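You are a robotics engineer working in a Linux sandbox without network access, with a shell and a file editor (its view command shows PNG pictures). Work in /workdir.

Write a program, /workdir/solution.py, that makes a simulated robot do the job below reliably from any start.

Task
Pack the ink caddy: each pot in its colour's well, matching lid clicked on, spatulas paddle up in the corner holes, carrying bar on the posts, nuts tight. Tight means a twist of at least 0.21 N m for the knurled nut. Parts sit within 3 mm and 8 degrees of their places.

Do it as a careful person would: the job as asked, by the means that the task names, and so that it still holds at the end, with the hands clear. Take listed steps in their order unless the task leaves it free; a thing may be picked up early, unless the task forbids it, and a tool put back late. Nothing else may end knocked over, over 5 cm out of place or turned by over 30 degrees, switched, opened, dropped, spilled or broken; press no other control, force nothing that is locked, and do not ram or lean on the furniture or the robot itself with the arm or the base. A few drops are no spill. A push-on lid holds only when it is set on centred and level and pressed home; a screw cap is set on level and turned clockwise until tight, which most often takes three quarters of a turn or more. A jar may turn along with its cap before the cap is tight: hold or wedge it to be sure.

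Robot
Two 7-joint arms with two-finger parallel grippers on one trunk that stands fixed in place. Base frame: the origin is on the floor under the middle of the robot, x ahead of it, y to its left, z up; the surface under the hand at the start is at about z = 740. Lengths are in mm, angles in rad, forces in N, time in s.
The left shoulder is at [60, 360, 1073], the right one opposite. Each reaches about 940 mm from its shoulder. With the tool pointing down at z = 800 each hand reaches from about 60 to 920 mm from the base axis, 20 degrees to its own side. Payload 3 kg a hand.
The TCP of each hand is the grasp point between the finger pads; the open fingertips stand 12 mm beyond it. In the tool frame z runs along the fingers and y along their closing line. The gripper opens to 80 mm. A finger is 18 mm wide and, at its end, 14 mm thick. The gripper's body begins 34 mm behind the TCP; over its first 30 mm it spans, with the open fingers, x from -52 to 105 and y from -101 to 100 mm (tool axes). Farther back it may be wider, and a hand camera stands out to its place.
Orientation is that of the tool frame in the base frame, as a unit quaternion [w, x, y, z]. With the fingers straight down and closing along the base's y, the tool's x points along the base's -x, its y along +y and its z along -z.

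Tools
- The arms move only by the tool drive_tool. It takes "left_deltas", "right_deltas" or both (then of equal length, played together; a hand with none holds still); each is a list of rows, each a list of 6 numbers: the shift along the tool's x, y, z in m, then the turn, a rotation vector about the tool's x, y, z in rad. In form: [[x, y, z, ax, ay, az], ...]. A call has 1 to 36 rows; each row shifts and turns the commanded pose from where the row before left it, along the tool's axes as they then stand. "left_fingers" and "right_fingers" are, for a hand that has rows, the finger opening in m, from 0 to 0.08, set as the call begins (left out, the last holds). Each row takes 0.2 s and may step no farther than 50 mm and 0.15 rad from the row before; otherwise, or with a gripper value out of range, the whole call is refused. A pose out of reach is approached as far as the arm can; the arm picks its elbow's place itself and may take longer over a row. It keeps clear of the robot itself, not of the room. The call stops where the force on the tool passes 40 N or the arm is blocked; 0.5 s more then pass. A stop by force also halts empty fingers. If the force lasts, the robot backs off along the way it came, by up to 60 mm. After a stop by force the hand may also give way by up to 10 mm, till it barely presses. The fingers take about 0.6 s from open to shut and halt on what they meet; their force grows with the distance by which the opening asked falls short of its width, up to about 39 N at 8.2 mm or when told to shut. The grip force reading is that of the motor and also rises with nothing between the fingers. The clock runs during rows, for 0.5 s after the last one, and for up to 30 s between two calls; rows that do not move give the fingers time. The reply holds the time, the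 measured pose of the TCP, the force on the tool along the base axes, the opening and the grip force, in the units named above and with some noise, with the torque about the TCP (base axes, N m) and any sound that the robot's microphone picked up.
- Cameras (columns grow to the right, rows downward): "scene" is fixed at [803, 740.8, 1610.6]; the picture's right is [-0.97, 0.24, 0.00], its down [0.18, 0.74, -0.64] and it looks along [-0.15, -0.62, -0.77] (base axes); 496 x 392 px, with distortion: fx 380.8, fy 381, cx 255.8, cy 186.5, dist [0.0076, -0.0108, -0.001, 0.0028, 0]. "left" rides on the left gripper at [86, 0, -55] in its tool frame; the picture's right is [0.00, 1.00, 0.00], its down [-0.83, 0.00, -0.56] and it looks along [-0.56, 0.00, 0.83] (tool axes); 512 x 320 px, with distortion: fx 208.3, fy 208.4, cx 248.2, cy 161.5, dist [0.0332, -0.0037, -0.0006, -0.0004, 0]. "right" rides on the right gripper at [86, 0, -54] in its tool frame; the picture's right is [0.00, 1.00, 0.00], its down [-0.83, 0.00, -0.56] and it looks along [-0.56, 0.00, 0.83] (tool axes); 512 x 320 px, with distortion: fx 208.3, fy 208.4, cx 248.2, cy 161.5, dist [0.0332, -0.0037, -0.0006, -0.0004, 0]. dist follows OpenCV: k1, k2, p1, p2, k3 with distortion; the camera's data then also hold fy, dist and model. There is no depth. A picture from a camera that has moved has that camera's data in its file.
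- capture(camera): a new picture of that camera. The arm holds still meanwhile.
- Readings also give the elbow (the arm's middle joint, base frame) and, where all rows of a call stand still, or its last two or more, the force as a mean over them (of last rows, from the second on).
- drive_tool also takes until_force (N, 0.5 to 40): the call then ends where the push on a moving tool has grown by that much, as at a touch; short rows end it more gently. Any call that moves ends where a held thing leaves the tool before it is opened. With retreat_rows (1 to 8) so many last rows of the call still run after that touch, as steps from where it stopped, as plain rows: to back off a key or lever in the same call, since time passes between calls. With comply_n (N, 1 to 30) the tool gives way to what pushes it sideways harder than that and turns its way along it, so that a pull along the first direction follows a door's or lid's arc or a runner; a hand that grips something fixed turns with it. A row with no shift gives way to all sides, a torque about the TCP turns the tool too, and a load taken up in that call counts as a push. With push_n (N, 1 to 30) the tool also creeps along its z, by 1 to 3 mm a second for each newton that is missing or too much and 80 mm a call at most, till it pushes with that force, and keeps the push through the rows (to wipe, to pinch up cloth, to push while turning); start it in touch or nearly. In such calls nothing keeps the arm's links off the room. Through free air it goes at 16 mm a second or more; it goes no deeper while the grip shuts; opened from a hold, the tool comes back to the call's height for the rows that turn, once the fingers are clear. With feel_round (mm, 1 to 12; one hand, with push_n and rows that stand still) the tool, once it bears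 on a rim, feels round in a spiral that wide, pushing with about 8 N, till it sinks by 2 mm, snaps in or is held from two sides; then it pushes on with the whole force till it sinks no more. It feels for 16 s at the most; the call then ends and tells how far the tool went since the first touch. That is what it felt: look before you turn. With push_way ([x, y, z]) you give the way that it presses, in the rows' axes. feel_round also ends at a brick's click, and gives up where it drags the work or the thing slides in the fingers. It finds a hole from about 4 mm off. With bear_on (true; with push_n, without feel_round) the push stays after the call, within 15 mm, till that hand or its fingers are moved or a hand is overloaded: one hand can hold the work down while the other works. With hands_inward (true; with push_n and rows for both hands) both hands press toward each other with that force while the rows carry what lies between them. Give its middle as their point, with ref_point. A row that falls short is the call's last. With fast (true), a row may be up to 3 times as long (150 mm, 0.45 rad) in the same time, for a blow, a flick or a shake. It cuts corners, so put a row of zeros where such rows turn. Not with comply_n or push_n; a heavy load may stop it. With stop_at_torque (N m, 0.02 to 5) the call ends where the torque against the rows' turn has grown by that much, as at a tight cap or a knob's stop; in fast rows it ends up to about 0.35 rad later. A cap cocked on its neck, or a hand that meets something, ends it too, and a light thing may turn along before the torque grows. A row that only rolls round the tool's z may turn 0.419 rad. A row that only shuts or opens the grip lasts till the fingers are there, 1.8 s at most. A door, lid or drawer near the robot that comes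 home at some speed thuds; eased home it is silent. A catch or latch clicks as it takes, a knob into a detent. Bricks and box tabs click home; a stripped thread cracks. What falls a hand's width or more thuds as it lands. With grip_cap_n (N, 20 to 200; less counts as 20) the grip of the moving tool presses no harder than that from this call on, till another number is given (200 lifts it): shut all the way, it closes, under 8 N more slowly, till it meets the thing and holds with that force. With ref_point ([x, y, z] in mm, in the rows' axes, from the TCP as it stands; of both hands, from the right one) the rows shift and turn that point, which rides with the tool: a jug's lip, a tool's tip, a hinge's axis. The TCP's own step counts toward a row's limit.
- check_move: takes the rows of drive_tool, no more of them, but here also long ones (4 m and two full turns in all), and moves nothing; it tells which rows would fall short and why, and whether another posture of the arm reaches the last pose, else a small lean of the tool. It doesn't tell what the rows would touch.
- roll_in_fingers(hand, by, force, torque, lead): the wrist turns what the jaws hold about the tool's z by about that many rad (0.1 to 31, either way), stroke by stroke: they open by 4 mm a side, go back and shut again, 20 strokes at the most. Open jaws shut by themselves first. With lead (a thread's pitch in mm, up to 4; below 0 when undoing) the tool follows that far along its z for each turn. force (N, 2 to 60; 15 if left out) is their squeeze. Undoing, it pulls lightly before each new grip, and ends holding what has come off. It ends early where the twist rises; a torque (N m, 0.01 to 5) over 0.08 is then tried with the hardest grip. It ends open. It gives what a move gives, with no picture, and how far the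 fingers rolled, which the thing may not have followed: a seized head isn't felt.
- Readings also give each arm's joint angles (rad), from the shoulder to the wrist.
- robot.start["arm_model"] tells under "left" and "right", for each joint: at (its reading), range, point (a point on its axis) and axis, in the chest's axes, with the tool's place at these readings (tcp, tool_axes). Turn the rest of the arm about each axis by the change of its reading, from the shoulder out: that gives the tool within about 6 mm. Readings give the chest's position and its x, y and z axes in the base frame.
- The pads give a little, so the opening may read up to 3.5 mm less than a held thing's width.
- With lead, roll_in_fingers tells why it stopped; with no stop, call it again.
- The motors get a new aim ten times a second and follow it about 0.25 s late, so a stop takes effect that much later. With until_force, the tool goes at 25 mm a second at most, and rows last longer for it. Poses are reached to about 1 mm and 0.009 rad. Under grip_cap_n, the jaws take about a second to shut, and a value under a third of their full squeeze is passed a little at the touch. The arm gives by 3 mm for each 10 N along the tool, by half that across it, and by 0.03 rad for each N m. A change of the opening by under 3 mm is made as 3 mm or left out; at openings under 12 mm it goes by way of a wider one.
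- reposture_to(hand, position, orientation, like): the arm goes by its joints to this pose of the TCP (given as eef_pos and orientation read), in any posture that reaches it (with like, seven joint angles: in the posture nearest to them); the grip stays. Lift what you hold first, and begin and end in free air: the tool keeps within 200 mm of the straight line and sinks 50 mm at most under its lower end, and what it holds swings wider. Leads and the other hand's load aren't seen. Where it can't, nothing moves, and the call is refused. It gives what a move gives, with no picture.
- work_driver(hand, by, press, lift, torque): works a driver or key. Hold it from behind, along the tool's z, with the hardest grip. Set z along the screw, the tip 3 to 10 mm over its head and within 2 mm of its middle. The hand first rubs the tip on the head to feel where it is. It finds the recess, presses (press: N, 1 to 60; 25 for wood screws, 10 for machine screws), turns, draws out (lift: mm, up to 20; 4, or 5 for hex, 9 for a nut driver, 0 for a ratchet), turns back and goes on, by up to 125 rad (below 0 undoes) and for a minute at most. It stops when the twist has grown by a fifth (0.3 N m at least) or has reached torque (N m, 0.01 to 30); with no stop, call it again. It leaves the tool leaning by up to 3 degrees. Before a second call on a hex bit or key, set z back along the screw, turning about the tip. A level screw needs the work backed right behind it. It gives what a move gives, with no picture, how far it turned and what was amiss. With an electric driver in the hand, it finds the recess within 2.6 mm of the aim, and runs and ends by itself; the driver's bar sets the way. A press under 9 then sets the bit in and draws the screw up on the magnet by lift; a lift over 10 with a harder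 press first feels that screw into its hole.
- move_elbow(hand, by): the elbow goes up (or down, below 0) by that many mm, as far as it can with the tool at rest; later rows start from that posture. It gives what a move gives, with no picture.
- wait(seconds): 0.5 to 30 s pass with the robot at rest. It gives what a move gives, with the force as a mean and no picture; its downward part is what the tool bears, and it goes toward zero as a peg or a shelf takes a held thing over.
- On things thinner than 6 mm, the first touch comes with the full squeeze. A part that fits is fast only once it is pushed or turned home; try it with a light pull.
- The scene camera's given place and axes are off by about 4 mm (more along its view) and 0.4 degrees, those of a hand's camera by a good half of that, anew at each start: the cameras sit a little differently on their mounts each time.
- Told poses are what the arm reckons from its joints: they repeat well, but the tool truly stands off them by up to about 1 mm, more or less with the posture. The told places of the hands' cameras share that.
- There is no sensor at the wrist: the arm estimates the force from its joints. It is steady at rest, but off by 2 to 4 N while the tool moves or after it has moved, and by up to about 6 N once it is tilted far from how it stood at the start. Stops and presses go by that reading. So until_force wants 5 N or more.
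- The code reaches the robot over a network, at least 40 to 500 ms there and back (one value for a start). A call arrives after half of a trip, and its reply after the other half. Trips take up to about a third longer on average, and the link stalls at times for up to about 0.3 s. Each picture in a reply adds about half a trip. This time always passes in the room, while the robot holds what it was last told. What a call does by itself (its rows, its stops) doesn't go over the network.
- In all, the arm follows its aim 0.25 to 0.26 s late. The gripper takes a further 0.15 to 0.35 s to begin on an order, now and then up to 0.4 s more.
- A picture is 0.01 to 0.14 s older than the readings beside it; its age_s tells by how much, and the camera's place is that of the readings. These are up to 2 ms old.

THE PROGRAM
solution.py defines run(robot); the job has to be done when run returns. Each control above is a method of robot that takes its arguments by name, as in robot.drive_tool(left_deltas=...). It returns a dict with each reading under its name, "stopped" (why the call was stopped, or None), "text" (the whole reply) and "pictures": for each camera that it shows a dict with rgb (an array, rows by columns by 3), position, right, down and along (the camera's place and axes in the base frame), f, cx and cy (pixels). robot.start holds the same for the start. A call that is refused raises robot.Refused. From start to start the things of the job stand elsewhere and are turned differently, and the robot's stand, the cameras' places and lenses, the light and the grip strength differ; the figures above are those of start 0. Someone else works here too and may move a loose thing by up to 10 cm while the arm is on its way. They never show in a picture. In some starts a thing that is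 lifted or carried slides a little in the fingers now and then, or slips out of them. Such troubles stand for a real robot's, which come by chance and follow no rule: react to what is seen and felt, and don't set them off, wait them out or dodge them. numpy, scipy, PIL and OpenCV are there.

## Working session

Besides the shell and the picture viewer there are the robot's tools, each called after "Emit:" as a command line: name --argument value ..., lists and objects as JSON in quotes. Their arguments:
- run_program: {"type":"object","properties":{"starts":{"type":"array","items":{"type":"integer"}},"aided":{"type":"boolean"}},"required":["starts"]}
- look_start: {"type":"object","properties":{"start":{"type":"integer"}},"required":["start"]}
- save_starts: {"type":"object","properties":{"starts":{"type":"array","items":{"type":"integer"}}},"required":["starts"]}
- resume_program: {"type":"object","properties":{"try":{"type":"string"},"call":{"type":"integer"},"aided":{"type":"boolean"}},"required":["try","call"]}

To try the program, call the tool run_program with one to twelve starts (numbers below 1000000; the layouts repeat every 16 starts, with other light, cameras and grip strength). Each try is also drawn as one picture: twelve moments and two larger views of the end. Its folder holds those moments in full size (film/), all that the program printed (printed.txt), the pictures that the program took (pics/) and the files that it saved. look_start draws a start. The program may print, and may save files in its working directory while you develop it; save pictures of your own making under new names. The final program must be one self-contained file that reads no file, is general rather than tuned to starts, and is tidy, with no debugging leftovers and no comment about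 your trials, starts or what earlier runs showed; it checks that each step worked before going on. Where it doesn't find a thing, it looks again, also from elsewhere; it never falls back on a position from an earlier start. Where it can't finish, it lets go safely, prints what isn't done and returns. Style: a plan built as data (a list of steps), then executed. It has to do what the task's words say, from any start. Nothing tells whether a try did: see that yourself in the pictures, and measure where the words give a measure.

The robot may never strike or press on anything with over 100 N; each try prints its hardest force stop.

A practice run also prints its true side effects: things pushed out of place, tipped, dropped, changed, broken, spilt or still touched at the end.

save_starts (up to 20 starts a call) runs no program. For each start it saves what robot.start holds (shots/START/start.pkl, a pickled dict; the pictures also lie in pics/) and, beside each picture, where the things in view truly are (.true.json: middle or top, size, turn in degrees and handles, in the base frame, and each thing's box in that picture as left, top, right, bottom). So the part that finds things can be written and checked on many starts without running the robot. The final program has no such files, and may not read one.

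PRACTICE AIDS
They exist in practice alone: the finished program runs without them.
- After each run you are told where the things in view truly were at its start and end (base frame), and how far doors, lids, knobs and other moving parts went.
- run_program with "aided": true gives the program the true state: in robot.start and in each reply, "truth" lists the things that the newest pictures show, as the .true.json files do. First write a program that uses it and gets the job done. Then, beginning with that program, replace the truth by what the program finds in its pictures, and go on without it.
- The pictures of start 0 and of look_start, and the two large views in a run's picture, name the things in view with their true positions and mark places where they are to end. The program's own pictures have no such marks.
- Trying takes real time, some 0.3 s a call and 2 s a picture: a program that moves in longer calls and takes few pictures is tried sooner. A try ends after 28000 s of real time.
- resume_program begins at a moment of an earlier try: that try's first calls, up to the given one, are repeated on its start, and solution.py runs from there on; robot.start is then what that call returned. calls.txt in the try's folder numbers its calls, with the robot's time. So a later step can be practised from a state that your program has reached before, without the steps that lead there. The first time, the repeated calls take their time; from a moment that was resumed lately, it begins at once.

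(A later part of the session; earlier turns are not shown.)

```bash
cd /workdir; cat src/c_sight.py
```

```text
# ---------------------------------------------------------------- the things and where they are

# A hold's middle is given with the thing turned by one of the yaws, so that x leads away from the
# camera and y is the closing line; the TCP stays above that middle by the lift, and the hand may
# roll about x by one of the rolls. Yaws, rolls and tilts are in degrees.
Hold = namedtuple("Hold", "cost middle yaws width lift rolls", defaults=[(0,)])
# sure: the support from which a fit counts; tilts: how it may be tilted when it is put aside.
Kind = namedtuple("Kind", "name shape holds round sure tilts", defaults=[(0, 8, 16, 30, 90, 95, 180)])
ALL_ROUND = range(0, 360, 10)
POTS = Kind("pot", POT, (Hold(0, (0, 0, 41), ALL_ROUND, 48, 0),), True, 0.36)
LIDS = Kind("lid", LID, (Hold(0, (0, 0, 6.5), ALL_ROUND, 54, 8),), True, 0.42)
NUTS = Kind("nut", NUT, (Hold(0, (0, 0, 10.5), ALL_ROUND, 29, 4.5),), True, 0.38)
SPATULAS = Kind("spatula", SPATULA, (
    *(Hold(0, (0, 0, 97), (yaw,), 18, 5) for yaw in (0, 180)),
    *(Hold(cost, (0, 0, z), ALL_ROUND, 12, 6) for cost, z in ((15, 62), (25, 40), (35, 14)))),
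    False, 0.28, (90,))
BARS = Kind("carrying bar", BAR, tuple(
    Hold(abs(x + 62) / 4, (x, 0, 5.5), (yaw,), *across)
    for x in (-62, -78, -124, -140, 0) for yaw in (90, 270)
    for across in ((24, 8.9, (0, 9, -9, 14, -14, 17, -17, 20, -20)), (11, 8, (90, -90)))),
    False, 0.45, (0, 7, 14, 20, 60))
COLOURS = {"red": (155, 45, 42), "yellow": (170, 135, 22), "blue": (50, 72, 130),
           "green": (42, 100, 54), "black": (38, 36, 35), "pink": (165, 85, 115)}
PAINT = {POTS: [Shape().ring(14, 49), Shape().ring(24, 28, face=0, wall=True)],
         LIDS: [Shape().ring(16, 13), Shape().ring(16, 6, face=-1)]}
WELL_PAINT = [Shape().ring(28.2, DECK)]
CELL = 4.0


def tumbles(yaw_step, tilt_step, bases=((0, 0, 0),), tilts=180):
    """Rows of turns, each of which tips a thing over step by step in one direction."""
    return [[upright(0, 0, 0, yaw * DEG) @ pose(turn=(0, tilt * DEG, 0)) @ pose(turn=np.multiply(base, DEG))
             for tilt in np.arange(-tilts, tilts, tilt_step)]
            for base in bases for yaw in range(0, 180, yaw_step)]


TUMBLES = {POTS: tumbles(15, 15), LIDS: tumbles(20, 10), NUTS: tumbles(30, 22.5),
           SPATULAS: tumbles(6, 6, [(0, 0, 0), (0, 0, 90)]),
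           BARS: tumbles(3, 3, [(0, 0, 90), (-69.3, -69.3, -69.3)], 45)}


class Thing:
    """Something on the table.

    Its pose is None as long as it has to be looked for; haunts are poses that it had or was to have.
    """

    halo = 1.0

    def __init__(self, shape, frame=None, kind=None, colour=None):
        self.shape, self.pose, self.kind, self.colour = shape, frame, kind, colour
        self.packed, self.haunts = False, []

    def __str__(self):
        return " ".join(filter(None, (self.colour, self.kind.name)))

    def lose(self):
        self.haunts.append(self.pose)
        self.pose, self.packed = None, False

    def distance(self, points):
        return self.shape.distance(apply(inverse(self.pose), points))


def middle_of(shape, frame):
    points = apply(frame, shape.edges[:, 0])
    return (points.max(axis=0) + points.min(axis=0)) / 2


def lowest(shape, frame):
    return apply(frame, shape.edges[:, 0])[:, 2].min()


def settled(shape, frame, at, floor):
    """The shape, turned as in the frame, with its middle over a place and its foot on a floor."""
    return pose((*(at - middle_of(shape, frame)[:2]), floor - lowest(shape, frame))) @ frame


def untwisted(frame):
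    """A round thing's pose without a turn about its own axis, and upright if it nearly is."""
    if tilt_of(frame) < 0.08:
        return pose(frame[:3, 3])
    return upright(*frame[:3, 3], np.arctan2(frame[1, 2], frame[0, 2])) @ pose(turn=(0, tilt_of(frame), 0))


def unlike(thing, one, other):
    """Whether a thing is turned so differently in two poses that it looks different."""
    axes = slice(2 * thing.kind.round, 3)
    return np.abs((one[:3, axes] * other[:3, axes]).sum(axis=0)).min() < 0.92 or one[:3, 2] @ other[:3, 2] < 0


def nearest_views(views, at, count=4):
    ends = np.array([at, at + 20 * UP])
    return sorted((view for view in views if view.shows(ends).all()),
                  key=lambda view: norm(view.eye - at))[:count]


def tint(rgb):
    """The hue as a vector that is short for grey, and that gloss changes little."""
    chroma = rgb - np.mean(rgb)
    return chroma / (norm(chroma) + 0.1 * np.mean(rgb) + 4)


def colour_misfit(names, views, frame, paint):
    """How unlike each named colour the painted rings of a thing look."""
    misfits = []
    for ring in paint:
        points = apply(frame, ring.edges[:, 0])
        normals = ring.edges[:, 2:].sum(axis=1) @ frame[:3, :3].T
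        samples = []
        for view in nearest_views(views, points.mean(axis=0), 5):
            seen = view.shows(points) & ((normals * unit(view.eye - points)).sum(axis=1) > 0.3)
            if seen.sum() > 2:
                samples.append(np.median(view.sample(view.rgb, view.pixels(points[seen])), axis=0))
        if samples:
            shade = tint(np.median(samples, axis=0))
            misfits.append([norm(shade - tint(np.array(COLOURS[name]))) for name in names])
    return np.mean(misfits, axis=0) if misfits else np.ones(len(names))


def find_caddy(view, middle, half, yaws):
    guess = Chart([view], middle, half, 3).match(CADDY.top(), BOARD_Z, yaws=yaws)[0][0]
    return fit(CADDY, guess, [view], (6, 6, 4, 0.01, 0.01, 0.04), reaches=(6, 4, 3, 2, 1.5, 1.5))


def calibrate(views, caddy):
    """How a hand's camera sits on its mount, and the caddy's pose, from views of the caddy."""
    sights = []
    for view in views:
        found = find_caddy(view, caddy[:2, 3], (200, 200), [yaw_of(caddy)])
        if found.support > 0.4 and apart(found.pose, caddy) < 20:
            points = view.outline(CADDY, found.pose)[0]
            sights.append((view, apply(inverse(found.pose), points), view.pixels(points)))
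    if len(sights) < 3:
        raise Trouble("the caddy is not seen from enough sides")

    def poses(x):
        return pose(3 * x[:3], 0.005 * x[3:6]), caddy @ upright(*(x[6:] * (30, 30, 0.3, 0.05)))

    def misses(x):
        mount, frame = poses(x)
        parts = [x]
        for view, points, pixels in sights:
            view.set_mount(mount)
            miss = view.pixels(apply(frame, points)) - pixels
            parts.append(8 * miss.ravel() / np.sqrt(len(points)))
        return np.hstack(parts)

    solution = least_squares(misses, np.zeros(10))
    if solution.cost > 40:
        raise Trouble("the views of the caddy disagree")
    return poses(solution.x)


class Bench:
    """What is known of the table: the board, the caddy, the fixtures and the loose things."""

    def __init__(self):
        self.board, self.caddy, self.fixtures = Thing(BOARD), Thing(CADDY), []
        self.things = [Thing(kind.shape, None, kind, colour) for kind in (POTS, LIDS) for colour in COLOURS]
        self.things += [Thing(kind.shape, None, kind) for kind in [BARS] + 2 * [NUTS] + 4 * [SPATULAS]]

    def all_of(self, kind):
        return [thing for thing in self.things if thing.kind is kind]

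    def missing(self):
        return [thing for thing in self.things if thing.pose is None]

    def around(self, at, radius, but=None):
        """The caddy, fixtures and things that come within about the radius of a place."""
        return [thing for thing in [self.caddy] + self.fixtures + self.things
                if thing is not but and thing.pose is not None
                and thing.distance(np.array([[at[0], at[1], thing.pose[2, 3]]]))[0] < radius]

    def floor_gap(self, points):
        return np.minimum(self.board.distance(points), points[..., 2] - TABLE_Z)

    def floors(self, at):
        """The heights on which something at this place can stand."""
        outside = (np.abs(apply(inverse(self.board.pose), (*at[:2], 0))[:2]) - BOARD_HALF).max()
        return [z for z, possible in ((BOARD_Z, outside < 8), (TABLE_Z, outside > -8)) if possible]

    def clearance(self, points, but=None):
        """For each set of points, the room to the nearest thing or to the space under it."""
        flat = points.reshape(-1, 3)
        middle, span = (flat.max(axis=0) + flat.min(axis=0)) / 2, norm(np.ptp(flat, axis=0)[:2]) / 2
        room = np.full(points.shape[:-2], 20.0)
        for thing in self.around(middle, span + 20, but):
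            level = np.maximum(points, (-np.inf, -np.inf, lowest(thing.shape, thing.pose)))
            room = np.minimum(room, thing.distance(level).min(axis=-1))
        return room

    def move_caddy(self, frame):
        for thing in self.things:
            if thing.packed:
                thing.pose = frame @ inverse(self.caddy.pose) @ thing.pose
        self.caddy.pose = frame

    def measure_caddy(self, view):
        """Updates the caddy from one picture; returns whether it is seen near where it was."""
        others = self.around(self.caddy.pose[:3, 3], 260, self.caddy)
        for shifts in (lattice((0, 1), (0, 1), (0, 1)), lattice((15, 2.5), (15, 2.5), (0, 1))):
            guess = upright(*self.caddy.pose[:2, 3], BOARD_Z, yaw_of(self.caddy.pose))
            guess = search(CADDY, [guess], shifts, [view], others)[0]
            found = fit(CADDY, guess, [view], (2, 2, 0.5, 0.001, 0.001, 0.01), others)
            if found.support > 0.4 and found.count > 40:
                self.move_caddy(found.pose)
                return True
        return False

    def trace_caddy(self, views):
        """Searches far and wide for a caddy that has been moved; returns whether it is found."""
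        yaws = yaw_of(self.caddy.pose) + np.arange(-44, 45, 2) * DEG
        chart = Chart(views, self.caddy.pose[:2, 3], (300, 340), 3)
        self.move_caddy(chart.match(CADDY.top(), BOARD_Z, yaws=yaws)[0][0])
        return any([self.measure_caddy(view) for view in views])

    def measure(self, thing, guesses, views, span=5.0):
        """The best fit of a thing that rests near one of the guesses."""
        kind, at = thing.kind, middle_of(thing.shape, guesses[0])
        views = nearest_views(views, at)
        others = self.around(at, 90, thing)
        fits = []
        for guess in search(kind.shape, guesses, lattice((span, 1.25), (span, 1.25), (0, 1)), views, others,
                            count=1 + len(guesses) // 12):
            sway = 0.15 if tilt_of(guess) > 0.1 else 0.004
            leeway = (2, 2, 0.4, sway, sway, {SPATULAS: 0.3, BARS: 0.03}.get(kind, sway))
            foot = guess[:3, 3] if tilt_of(guess) < 0.1 else middle_of(kind.shape, guess)
            fits.append(fit(kind.shape, guess, views, leeway, others, pose(foot)))
        best = max(fits, key=lambda found: found.support)
        return best._replace(pose=untwisted(best.pose)) if kind.round else best

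    def candidates(self, kind, chart):
        """Groups of poses, each for one place that may hold a thing of this kind."""
        if kind in (POTS, LIDS, BARS):
            yaws = np.arange(0, 180, 2) * DEG if kind is BARS else [0.0]
            for z in (BOARD_Z, TABLE_Z) + (BOARD_Z + 8,) * (kind is BARS):
                for frame, score in chart.match(kind.shape.top(), z, 14, yaws):
                    if score > 0.45 and (kind is BARS or z in self.floors(frame[:2, 3])):
                        yield [frame]
            return
        for at in chart.ochre_spots(BOARD_Z + 8, 14, 30):
            if kind is SPATULAS:
                yield [upright(*at, BOARD_Z, yaw * DEG) for yaw in range(0, 180, 30)]
            else:
                turns = [upright(0, 0, 0, yaw * DEG) @ pose(turn=(0, tilt * DEG, 0))
                         for tilt in (0, 25, 45, 90, 180) for yaw in range(0, 360 if tilt % 180 else 1, 30)]
                yield [settled(NUT, turn, at, z) for z in self.floors(at) for turn in turns]

    def relief(self, spots, but=None):
        """The heights of the table, or of what is known to stand on it, at places in a list."""
        heights = np.full(len(spots), TABLE_Z)
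        for thing in [self.board] + self.around(spots.mean(axis=0), np.inf, but):
            corners = apply(thing.pose, thing.shape.corners())
            low, high = corners.min(axis=0), corners.max(axis=0)
            near = ((spots > low) & (spots < high))[:, :2].all(axis=1)
            levels = np.arange(high[2], low[2], -2)
            inside = thing.distance(spots[near, None] * (1, 1, 0) + levels[:, None] * UP) < 0.5
            heights[near] = np.maximum(heights[near], (inside * levels).max(axis=1))
        return heights

    def resting_poses(self, kind, at, half):
        """For each turn of a thing: its pose at the place, and the shifts after which it could rest."""
        corners = kind.shape.edges[:, 0] - middle_of(kind.shape, np.eye(4))
        margin, count = int(norm(corners, axis=1).max() / CELL) + 2, 2 * int(half / CELL) + 1
        far = (margin + count // 2) * CELL
        shifts = lattice((far, CELL), (far, CELL), (0, 1))
        side = count + 2 * margin
        relief = minimum_filter(self.relief(at + shifts).reshape(side, side), 2) - at[2]
        shifts = shifts.reshape(side, side, 3)[margin:-margin, margin:-margin]
        for turns in TUMBLES[kind]:
            heights = np.full((len(turns), count, count), -np.inf)
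            for height, turn in zip(heights, turns):
                for x, y, z in apply(turn, corners):
                    row, column = margin + round(y / CELL), margin + round(x / CELL)
                    np.maximum(height, relief[row:row + count, column:column + count] - z, out=height)
            stable = heights <= minimum_filter(heights, (3, 1, 1), mode="wrap")
            for height, turn, where in zip(heights, turns, stable):
                if where.any():
                    frame = pose(at) @ turn @ pose(-middle_of(kind.shape, np.eye(4)))
                    yield frame, shifts[where] + height[where][:, None] * UP

    def refine(self, thing, guess, views):
        """The fit of a thing near a guess, however it may be tilted."""
        middle = pose(middle_of(thing.shape, np.eye(4)))
        others = self.around(apply(guess, middle[:3, 3]), 160, thing)
        guess = search(thing.shape, [guess], lattice((3, 1.5), (3, 1.5), (4.5, 1.5)), views, others)[0]
        leeway = (2, 2, 2, 0.15, 0.15, 0.4 if thing.kind is SPATULAS else 0.15)
        found = fit(thing.shape, guess, views, leeway, others, guess @ middle, (4, 4, 3, 2, 1.5, 1.5))
        if thing.kind.round:
            flipped = found.pose @ middle @ pose(turn=(np.pi, 0, 0)) @ inverse(middle)
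            flipped = fit(thing.shape, flipped, views, leeway, others, flipped @ middle)
            found = max(found, flipped, key=lambda found: (found.support - 0.4) * found.count)
        return found._replace(support=found.support - self.doubt(thing, found.pose, views))

    def doubt(self, thing, frame, views):
        """How much speaks against a pose: no room there, nothing to rest on, the wrong colour."""
        middle, rim = middle_of(thing.shape, frame), apply(frame, thing.shape.edges[:, 0])
        points = np.vstack([rim, (rim + middle) / 2])
        room = self.floor_gap(points)
        for other in self.around(middle, 160, thing):
            room = np.minimum(room, other.distance(points))
        doubt = 1.5 * (room < -4.5).mean() + 0.02 * np.clip(room.min() - 4, 0, 10)
        if thing.colour:
            doubt += 2 * max(colour_misfit([thing.colour], views, frame, PAINT[thing.kind])[0] - 0.45, 0)
        return doubt

    def rummage(self, thing, views, at, half=130):
        """Fits of a thing that lies anyhow and on anything around a place, the best first."""
        fields = {view: view.strange_edges([self.board] + self.around(at, 2 * half, thing)) for view in views}
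        ranked, guesses = [], []
        for frame, shifts in self.resting_poses(thing.kind, at, half):
            scores = sweep(thing.shape, frame, shifts, fields)
            ranked += [(scores[i], pose(shifts[i]) @ frame) for i in np.argsort(-scores)[:8]]
        for _, frame in sorted(ranked, key=lambda entry: -entry[0]):
            middle = middle_of(thing.shape, frame)
            near = [other for other, there in guesses if norm(middle - there) < 12]
            if len(guesses) < 30 and len(near) < 3 and all(unlike(thing, frame, other) for other in near):
                guesses.append((frame, middle))
        frames = [frame for frame, _ in guesses] + [frame for frame in thing.haunts[-4:] if apart(frame, pose(at)) < half]
        return sorted((self.refine(thing, frame, views) for frame in frames), key=lambda found: -found.support)

    def is_vacant(self, shape, frame):
        at = middle_of(shape, frame)
        return all(thing in self.fixtures and shape is not NUT or thing.distance(at[None])[0] > 6
                   and thing.distance(np.array([[*at[:2], thing.pose[2, 3] + 6]]))[0] > 6
                   for thing in self.around(at, 30))

    def spot(self, kind, chart):
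        """Gives the missing things of a kind the poses that the chart shows for them."""
        missing = [thing for thing in self.all_of(kind) if thing.pose is None]
        fits = [self.measure(missing[0], group, chart.views, 7.5)
                for group in self.candidates(kind, chart) if self.is_vacant(kind.shape, group[0])]
        frames = []
        for found in sorted(fits, key=lambda found: -found.support):
            if found.support > kind.sure and all(apart(found.pose, frame) > 22 for frame in frames):
                frames.append(found.pose)
        frames = frames[:len(missing)]
        costs = np.zeros((len(frames), len(missing)))
        if kind in PAINT:
            for row, frame in zip(costs, frames):
                row += colour_misfit([thing.colour for thing in missing], chart.views, frame, PAINT[kind])
        for row, column in zip(*linear_sum_assignment(costs)):
            if costs[row, column] < 0.6:
                missing[column].pose = frames[row]
                self.note_fixtures(missing[column])

    def note_fixtures(self, thing):
        """Adds the stand that a spatula is found in, or the rests under the bar."""
        frame = upright(*thing.pose[:2, 3], BOARD_Z, yaw_of(thing.pose))
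        found = []
        if thing.kind is SPATULAS and tilt_of(thing.pose) < 0.2:
            found = [Thing(STAND, frame)]
        if thing.kind is BARS and abs(thing.pose[2, 3] - BOARD_Z - 8) < 3:
            found = [Thing(REST, frame @ pose((0, y, 0))) for y in (-96, 96)]
        self.fixtures += [new for new in found if all(apart(new.pose, old.pose) > 8 for old in self.fixtures)]

    def check(self, views, at, radius, but=None):
        """Measures the loose things that these pictures show near a place, or marks them lost."""
        for thing in self.around(at, radius, but):
            if thing.kind and not thing.packed:
                middle = middle_of(thing.shape, thing.pose)
                others = self.around(middle, 90, thing)
                clear = [view for view in views if norm(view.eye - middle) < 380
                         and view.shows(apply(thing.pose, thing.shape.top()[:, 0]), others).mean() > 0.7]
                if clear:
                    found = self.measure(thing, [thing.pose], clear)
                    if found.support > 0.8 * thing.kind.sure:
                        thing.pose = found.pose
                    elif found.count:
                        thing.lose()

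    def take_stock(self, views, middle, half):
        chart = Chart(views, middle[:2], half)
        for kind in (POTS, LIDS, BARS, SPATULAS, NUTS):
            if any(thing.kind is kind for thing in self.missing()):
                self.spot(kind, chart)


class Terrain:
    """The heights all over the table, to find ways on which a load can stay low."""

    def __init__(self, bench, load):
        spots = bench.board.pose[:3, 3] + lattice((150 * CELL, CELL), (210 * CELL, CELL), (0, 1))
        self.heights = bench.relief(spots, load).clip(BOARD_Z).reshape(421, 301).astype(np.float32)
        self.spots = spots[:, :2].reshape(421, 301, 2)

    def spread(self, radius):
        disc = cv2.getStructuringElement(cv2.MORPH_ELLIPSE, (2 * int(radius / CELL) + 1,) * 2)
        return cv2.dilate(self.heights, disc)

    def gaps(self, points):
        """For each set of points, how high it is above what lies under it or close by."""
        ground = View.sample(self.spread(12), (points[..., :2] - self.spots[0, 0]) / CELL, cv2.INTER_NEAREST)
        return (points[..., 2] - ground.clip(BOARD_Z)).min(axis=-1)

    def route(self, start, end, shoulder):
        """A line between two places that leads round high things and stays within reach."""
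        spots = self.spots[::3, ::3]
        climb = np.maximum(self.spread(48), self.spread(100) - 70)[::3, ::3] - BOARD_Z
        cost = 1 + 0.1 * climb + (np.abs(norm(spots - shoulder[:2], axis=2) - 540) - 220).clip(0)
        first, last = (np.unravel_index(norm(spots - at, axis=2).argmin(), cost.shape) for at in (start, end))
        steps = [step for step in product((-1, 0, 1), repeat=2) if any(step)]
        ahead = np.full(cost.shape, np.inf)
        ahead[last] = 0
        for _ in range(sum(cost.shape)):
            ahead = np.min([ahead] + [np.roll(ahead, step, (0, 1)) + norm(step) * cost for step in steps], axis=0)
        cells = [first]
        while cells[-1] != last:
            cells.append(min((tuple(np.add(cells[-1], step)) for step in steps), key=ahead.__getitem__))
        line = uniform_filter1d(np.array([spots[cell] for cell in cells]), 5, axis=0, mode="nearest")
        return np.vstack([start, line[1:-1], end])
```

```bash
cd /workdir; sed -n 1,330p src/d_job.py
```

```text
# ---------------------------------------------------------------- the work

# frame: where a thing is to stand, on the caddy, on a pot or else in the base frame; entry: how far
# above that it begins to engage; turns: the ways it may be turned there, each with its cost;
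# coaxial: whether the tool has to be on the thing's axis.
Place = namedtuple("Place", "on frame entry turns coaxial", defaults=[False])
Grasp = namedtuple("Grasp", "cost arm way tool")
Step = namedtuple("Step", "stage action thing place")

ANY_WAY = [(0, upright(0, 0, 0, yaw * DEG)) for yaw in range(0, 360, 10)]
LENGTHWISE = ANY_WAY[::18]
LENGTHWISE_FIRST = LENGTHWISE + [(30, turn) for _, turn in ANY_WAY]
LOOK_HEIGHT, HOVER = 65, 12
MOST_LEAN, FLOOR_GAP, HEADROOM = 57 * DEG, 2.2, 15
CONVINCING, LEAN_COST, SQUEEZE_COST = 0.47, 0.4 / DEG, 1000
PROBES = [(0, 0), (0, 0), (2, 0), (-2, 0), (4, 0), (-4, 0), (0, 1.5), (0, -1.5)]
LID_SEAT, NUT_SEAT = 42.5, SHOULDER + 11
NUT_PITCH = 1.25


def loose(width):
    """The opening with which the fingers pass a thing, a spatula's paddle included."""
    return max(width, 17) + 9


def hold_frame(thing, hold):
    return untwisted(thing.pose) if hold.yaws is ALL_ROUND else thing.pose


class Packer:
    """Finds the things and does the steps of the job."""

    def __init__(self, robot):
        self.robot, self.bench = robot, Bench()
        self.arms = [Arm(robot, side) for side in ("right", "left")]
        self.held, self.grip, self.width = None, None, 0
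        self.wells = {}

    # ------------------------------------------------------------ looking

    def use(self, arm):
        for other in self.arms:
            if other is not arm:
                other.park()
        self.arm = arm
        arm.unwind()

    def look_at(self, target, twist, distance):
        self.arm.travel(self.arm.viewpoint(target, twist, distance), within=10, opening=80)
        return self.arm.look()

    def locate_caddy(self):
        """Looks for the caddy in the first pictures, then from above the table."""
        def views():
            yield [View(picture) for picture in self.robot.start["pictures"].values()]
            for arm in self.arms:
                self.use(arm)
                yield [self.look_at(np.array([x, 150 * arm.outward, TABLE_Z]), 45, 350) for x in (480, 720)]

        for group in views():
            found = max((find_caddy(view, (650, 0), (450, 650), np.arange(0, 360, 4) * DEG)
                         for view in group), key=lambda found: found.support * (found.count > 300))
            if found.support > 0.5:
                return upright(*found.pose[:2, 3], BOARD_Z, yaw_of(found.pose))
        raise Trouble("the caddy is not found")

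    def calibrate_arm(self):
        """Calibrates the arm's camera on the caddy; returns the pictures that this took."""
        bench, arm = self.bench, self.arm
        for twists in ((135, 45, -45, -135), (-120, -40, 40, 120)):
            target = bench.caddy.pose[:3, 3] + (0, 30 * arm.outward, DECK)
            views, lenses = [], []
            for twist, distance in zip(twists, (190, 150, 190, 150)):
                views.append(self.look_at(target, twist, distance))
                lenses.append(inverse(arm.tool) @ views[-1].told)
            try:
                arm.mount, bench.caddy.pose = calibrate(views, bench.caddy.pose)
            except Trouble:
                found = find_caddy(views[-2], target[:2], (300, 350), np.arange(0, 360, 4) * DEG)
                bench.caddy.pose = upright(*found.pose[:2, 3], BOARD_Z, yaw_of(found.pose))
                continue
            arm.lens = np.mean(lenses, axis=0)
            for view in views:
                view.set_mount(arm.mount)
            return views
        raise Trouble(f"the {arm.side} camera cannot be calibrated")

    def side_views(self, twists=(-60, 45, 120)):
        """Pictures of the arm's side of the board and of the table in front of it."""
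        middle, side = self.bench.caddy.pose[:3, 3], self.arm.outward
        targets = ((0, 320 * side, 20), (0, 320 * side, 20), (-190, 100 * side, 10))
        return [self.look_at(middle + target, twist, 240) for target, twist in zip(targets, twists)]

    def survey(self):
        bench, views = self.bench, []
        bench.caddy.pose = self.locate_caddy()
        for arm in self.arms:
            self.use(arm)
            views += self.calibrate_arm() + self.side_views()
        middle = bench.caddy.pose[:3, 3]
        guess = Chart(views, middle[:2], (450, 650), 3).match(
            BOARD.top(), TABLE_Z, yaws=np.arange(-30, 31) * DEG)[0][0]
        board = fit(BOARD, guess, views, (5, 5, 0, 0, 0, 0.02), reaches=(6, 4, 2, 2))
        if board.support < 0.3:
            raise Trouble("the board is not found")
        bench.board.pose = board.pose
        misfits = [colour_misfit(COLOURS, views, bench.caddy.pose @ pose((*well, 0)), WELL_PAINT)
                   for well in WELLS]
        self.wells = {list(COLOURS)[index]: well
                      for well, index in zip(WELLS, linear_sum_assignment(misfits)[1])}
        bench.take_stock(views, middle - (50, 0, 0), (320, 560))
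        self.hunt()

    def look_round(self, at, twists, distance):
        """Pictures of a place from those of the given sides that an arm can reach."""
        self.use(min(self.arms, key=lambda arm: max(norm((at - arm.shoulder)[:2]), 720) + (arm is not self.arm)))
        arm, views = self.arm, []
        for twist in sorted(twists, reverse=bool(arm.twist(arm.tool) * arm.outward > 0)):
            if arm.spare_reach(arm.viewpoint(at, twist, distance)) > -5:
                with suppress(Trouble):
                    views.append(self.look_at(at, twist, distance))
        return views

    def follow_caddy(self):
        """Makes sure of the caddy's place, and searches for it if it has been moved."""
        bench, at = self.bench, self.bench.caddy.pose[:3, 3] + DECK * UP
        views = self.look_round(at, (45,), 200)
        if not any(map(bench.measure_caddy, views)):
            views += self.look_round(at, (-60, 135), 260)
            if not views or not bench.trace_caddy(views):
                raise Impasse("the caddy is not found")

    def pin_down(self, thing, fits):
        """Takes a closer look at the best of the fits, and adopts what that bears out."""
        at = middle_of(thing.shape, fits[0].pose)
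        views = self.look_round(at, (-50, 45, 135), max(110, TRAVEL_Z - at[2]))
        fits = [self.bench.refine(thing, found.pose, views) for found in fits[:6]
                if views and norm(middle_of(thing.shape, found.pose) - at) < 40]
        best = max(fits, key=lambda found: found.support, default=None)
        if best and best.support > max(CONVINCING, thing.kind.sure + 0.08):
            thing.pose = untwisted(best.pose) if thing.kind.round else best.pose

    def hunt(self):
        """Looks for what is missing: where it was last seen, then ever farther from there."""
        bench, visited = self.bench, []
        tiles = list(apply(bench.board.pose, lattice((220, 220), (480, 240), (0, 1))))
        while bench.missing():
            wanted = bench.missing()[0]
            first = middle_of(wanted.shape, (wanted.haunts or [bench.caddy.pose])[-1])
            spots = [spot for spot in [first] + sorted(tiles, key=lambda tile: norm(tile - first))
                     if all(norm((spot - old)[:2]) > 40 for old in visited)]
            if not spots:
                raise Impasse(f"the {wanted} is not found")
            at = np.append(spots[0][:2], BOARD_Z + 20)
            visited.append(at)
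            views = self.look_round(at, (-100, 0, 100), 220)
            bench.check(views, at, 200)
            for thing in bench.missing() if views else []:
                fits = bench.rummage(thing, views, at)
                if fits[0].support > max(0.8 * CONVINCING, thing.kind.sure):
                    self.pin_down(thing, fits)

    def measure_grip(self, view):
        """Finds from a picture how the held thing sits in the fingers, and whether it has slid."""
        tool, thing = self.arm.tool, self.held
        others = self.bench.around(tool[:3, 3], 60, thing)
        still = fit(thing.shape, tool @ self.grip, [view], (0.5, 0.3, 0.4, 0.005, 0.008, 0.02), others, tool)
        swung = [tool @ pose(turn=(0, angle * DEG, 0)) @ self.grip for angle in range(-36, 37, 3)]
        shifts = lattice((9, 1), (0, 1), (12, 1)) @ tool[:3, :3].T
        slid = [fit(thing.shape, start, [view], (1, 0.3, 1.5, 0.01, 0.04, 0.02), others, tool)
                for start in search(thing.shape, swung, shifts, [view], others, count=3)]
        best = max([still] + slid, key=lambda found: found.support + 0.1 * (found is still))
        if best.support > thing.kind.sure:
            self.grip = inverse(tool) @ best.pose

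    # ------------------------------------------------------------ choosing how to hold things

    def rate(self, arm, tools, width, thing, drop=0):
        """What each tool pose costs in lean, turn, reach and room; infinite where it won't do.

        drop says how far the thing may still be above the floor when the fingers touch that.
        """
        costs = np.full(len(tools), np.inf)
        spare = np.array([arm.spare_reach(tool) for tool in tools])
        usable = np.flatnonzero(spare > 0)
        if len(usable):
            hand = hand_points(loose(width))
            points = np.array([apply(tools[i], hand) for i in usable])
            drawn = points + DRAW * np.array([way_out(tools[i]) for i in usable])[:, None]
            room = self.bench.clearance(np.hstack([points, drawn]), thing)
            gap = (self.bench.floor_gap(points) + drop * (hand[:, 2] > 0)).min(axis=1)
            scrape = (FLOOR_GAP - self.bench.floor_gap(points).min(axis=1)).clip(0)
            twists = np.array([arm.twist(tools[i]) for i in usable]) - arm.twist(arm.tool)
            leans = np.array([lean_of(tools[i]) for i in usable])
            cost = (LEAN_COST * leans + 0.02 * abs(twists) / DEG + 0.15 * (25 - spare[usable]).clip(0)
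                    + 3 * (9 - room).clip(0) + 60 * (2.2 - room).clip(0) + SQUEEZE_COST * (room < 0) + 5 * scrape)
            costs[usable] = np.where((room > -3) & (gap > 0.7), cost, np.inf)
        return costs

    def grasp_tool(self, thing, hold, yaw, lean, roll):
        """The tool's pose for a hold, as much higher as the floor calls for and the pads allow."""
        tool = hold_frame(thing, hold) @ upright(0, 0, 0, yaw * DEG) @ tool_pose(hold.middle, 0, lean * DEG, roll * DEG)
        finger = finger_points(loose(hold.width))
        fingers = apply(tool, np.vstack([finger, finger * (1, -1, 1)]))
        pad_depth = np.abs(way_out(tool) @ tool[:3, :3]) @ (9, 0, 12)
        lifts = np.linspace(hold.lift, max(hold.lift, pad_depth - 2.4), 12)
        gaps = self.bench.floor_gap(fingers + lifts[:, None, None] * way_out(tool)).min(axis=1)
        return backed(tool, lifts[np.minimum(gaps, FLOOR_GAP).argmax()])

    @staticmethod
    def styles(thing):
        """Groups of ways to grip a thing that differ in their yaw only, each with its least cost."""
        groups = []
        leans = range(-176, 180, 8 if tilt_of(thing.pose) < 0.1 else 4)
        for hold in thing.kind.holds:
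            frames = {yaw: hold_frame(thing, hold) @ upright(0, 0, 0, yaw * DEG) for yaw in hold.yaws}
            for lean, roll in product(leans, hold.rolls):
                hand = tool_pose(hold.middle, 0, lean * DEG, roll * DEG)
                slants = {yaw: lean_of(frame @ hand) for yaw, frame in frames.items()}
                ways = [(hold, yaw, lean, roll) for yaw, slant in slants.items() if slant < MOST_LEAN]
                if ways:
                    groups.append((hold.cost + LEAN_COST * min(slants.values()), ways))
        return sorted(groups, key=lambda group: group[0])

    def grasps(self, thing, ways):
        """For each arm that can grip a thing in one of these ways, the best of them."""
        hold, tools = ways[0][0], [self.grasp_tool(thing, *way) for way in ways]
        cramped = thing.distance(np.array([apply(tool, HAND_BODY) for tool in tools])).min(axis=1) < 4
        for arm in [] if cramped.all() else self.arms:
            costs = np.where(cramped, np.inf, self.rate(arm, tools, hold.width, thing))
            best = costs.argmin()
            yield Grasp(costs[best] + hold.cost + 5 * (arm is not self.arm), arm, ways[best], tools[best])

    @staticmethod
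    def grip_from(tool, thing, way):
        """How a thing sits in the fingers once they have shut on it and centred it."""
        hold, yaw = way[:2]
        grip = inverse(tool) @ thing.pose @ upright(0, 0, 0, yaw * DEG * thing.kind.round)
        return pose((0, -apply(grip, hold.middle[2] * UP)[1], 0)) @ grip

    @staticmethod
    def goal(thing, place, turn):
        frame = place.frame if place.on is None else place.on.pose @ place.frame
        if tilt_of(turn) < 0.01:
            return frame @ turn
        return settled(thing.shape, frame @ turn, frame[:2, 3], frame[2, 3])

    def placing(self, arm, thing, grip, width, place):
        """The cost of setting a thing down, and the best turn for that."""
        back = inverse(grip)
        most_lean, drop = (MOST_LEAN + 8 * DEG, 10) if thing is self.held else (MOST_LEAN, 6)
        options = [(extra, turn) for extra, turn in place.turns if lean_of(turn @ back) < most_lean]
        askew = norm(grip[:2, 3]) > 1.7 or max(lean_of(back), tilt_of(thing.pose)) > 3.5 * DEG
        if not options or place.coaxial and askew:
            return np.inf, None
        extras, turns = zip(*options)
        tools = [self.goal(thing, place, turn) @ back for turn in turns]
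        costs = self.rate(arm, tools, width, thing, 0 if place.entry else drop) + extras
        return costs.min(), turns[costs.argmin()]

    def choose(self, thing, places, least):
        """The best grasp under a cost to take a thing to one of the places, and that place; or None."""
        best = None
        for bound, ways in self.styles(thing) if places else []:
            if bound > least:
                break
            for grasp, (rank, place) in product(self.grasps(thing, ways), enumerate(places)):
                cost = grasp.cost + 2 * rank
                if cost < least:
                    grip = self.grip_from(grasp.tool, thing, grasp.way)
                    cost += self.placing(grasp.arm, thing, grip, grasp.way[0].width, place)[0]
                if cost < least:
                    least, best = cost, (grasp, place)
        return best

    def choices(self, thing, place):
        """Straight to the place, else to a free one, else either way with the fingers squeezing by."""
        for limit in (SQUEEZE_COST, np.inf):
            yield self.choose(thing, [place] if place else [], limit)
            yield self.choose(thing, self.free_places(thing), limit)

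    def free_places(self, thing):
        """Roomy places for a thing on the board or just before it, the handiest first."""
        bench, kind, ranked = self.bench, thing.kind, []
        tilts = sorted({way * tilt for tilt in kind.tilts for way in (1, -1)})
        side_up = inverse(untwisted(thing.pose)) @ thing.pose if kind is SPATULAS else np.eye(4)
        turns = [(abs(tilt) * (0.2 + kind.round), turn @ pose(turn=(0, tilt * DEG, 0)) @ side_up)
                 for tilt in tilts for _, turn in (LENGTHWISE if kind is BARS else ANY_WAY[::2])]
        wanted = 45.0 if kind.round else 100.0
        yaw = wrap(yaw_of(bench.board.pose), np.pi)
        foot = apply(upright(0, 0, 0, yaw), (POT if kind is SPATULAS else kind.shape).edges[:, 0]) * (1, 1, 0)
        shifts = lattice((330, 15), (420, 15), (0, 1))
        spots = apply(upright(*bench.board.pose[:3, 3], yaw), shifts[shifts[:, 0] < BOARD_HALF[0]])
        spots = spots[[all(norm((spot - arm.shoulder)[:2]) < 780 for arm in self.arms) for spot in spots]]
        points = spots[:, None] + foot[::3]
        outside = (np.abs(apply(inverse(bench.board.pose), points)[..., :2]) - BOARD_HALF).max(axis=-1)
        for z, fits in ((BOARD_Z, outside.max(axis=1) < -8), (TABLE_Z, outside.min(axis=1) > 35)):
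            room = np.full(fits.sum(), wanted)
            for other in bench.around(bench.board.pose[:3, 3], 900, thing):
                room = np.minimum(room, other.distance(points[fits] + (BOARD_HEIGHT + 3) * UP).min(axis=1))
            ranked += [(norm(spot[:2] - thing.pose[:2, 3]) + 360 * (1 - free / wanted), upright(*spot[:2], z, yaw))
                       for spot, free in zip(spots[fits], room) if free > wanted / 3]
        ranked.sort(key=lambda entry: entry[0])
        stands = [Place(None, stand.pose, STAND_HEIGHT, ANY_WAY) for stand in bench.fixtures
                  if kind is SPATULAS and stand.shape is STAND and bench.around(stand.pose[:3, 3], 20) == [stand]]
        return stands + [Place(None, frame, 0, turns) for _, frame in ranked[:40:5]]

    # ------------------------------------------------------------ picking and placing

    def approach(self, thing, grasp):
        """Brings a hand over a thing and looks; returns the grasp if all is still as planned."""
        bench, width = self.bench, grasp.way[0].width
        self.use(grasp.arm)
        self.arm.travel(backed(grasp.tool, LOOK_HEIGHT), opening=loose(width) + 12)
        view = self.arm.look()
        found = bench.measure(thing, [thing.pose], [view], 7.5)
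        if found.support < 0.8 * thing.kind.sure:
            thing.lose()
            return None
        thing.pose = found.pose
        bench.check([view], grasp.tool[:3, 3], 150, thing)
        tool = self.grasp_tool(thing, *grasp.way)
        if apart(tool, grasp.tool) > 12 or norm(turn_of(inverse(tool) @ grasp.tool)) > 0.4 or bench.missing():
            return None
        cost = self.rate(self.arm, [tool], width, thing)[0]
        return grasp._replace(tool=tool) if cost < grasp.cost + SQUEEZE_COST / 2 else None
```

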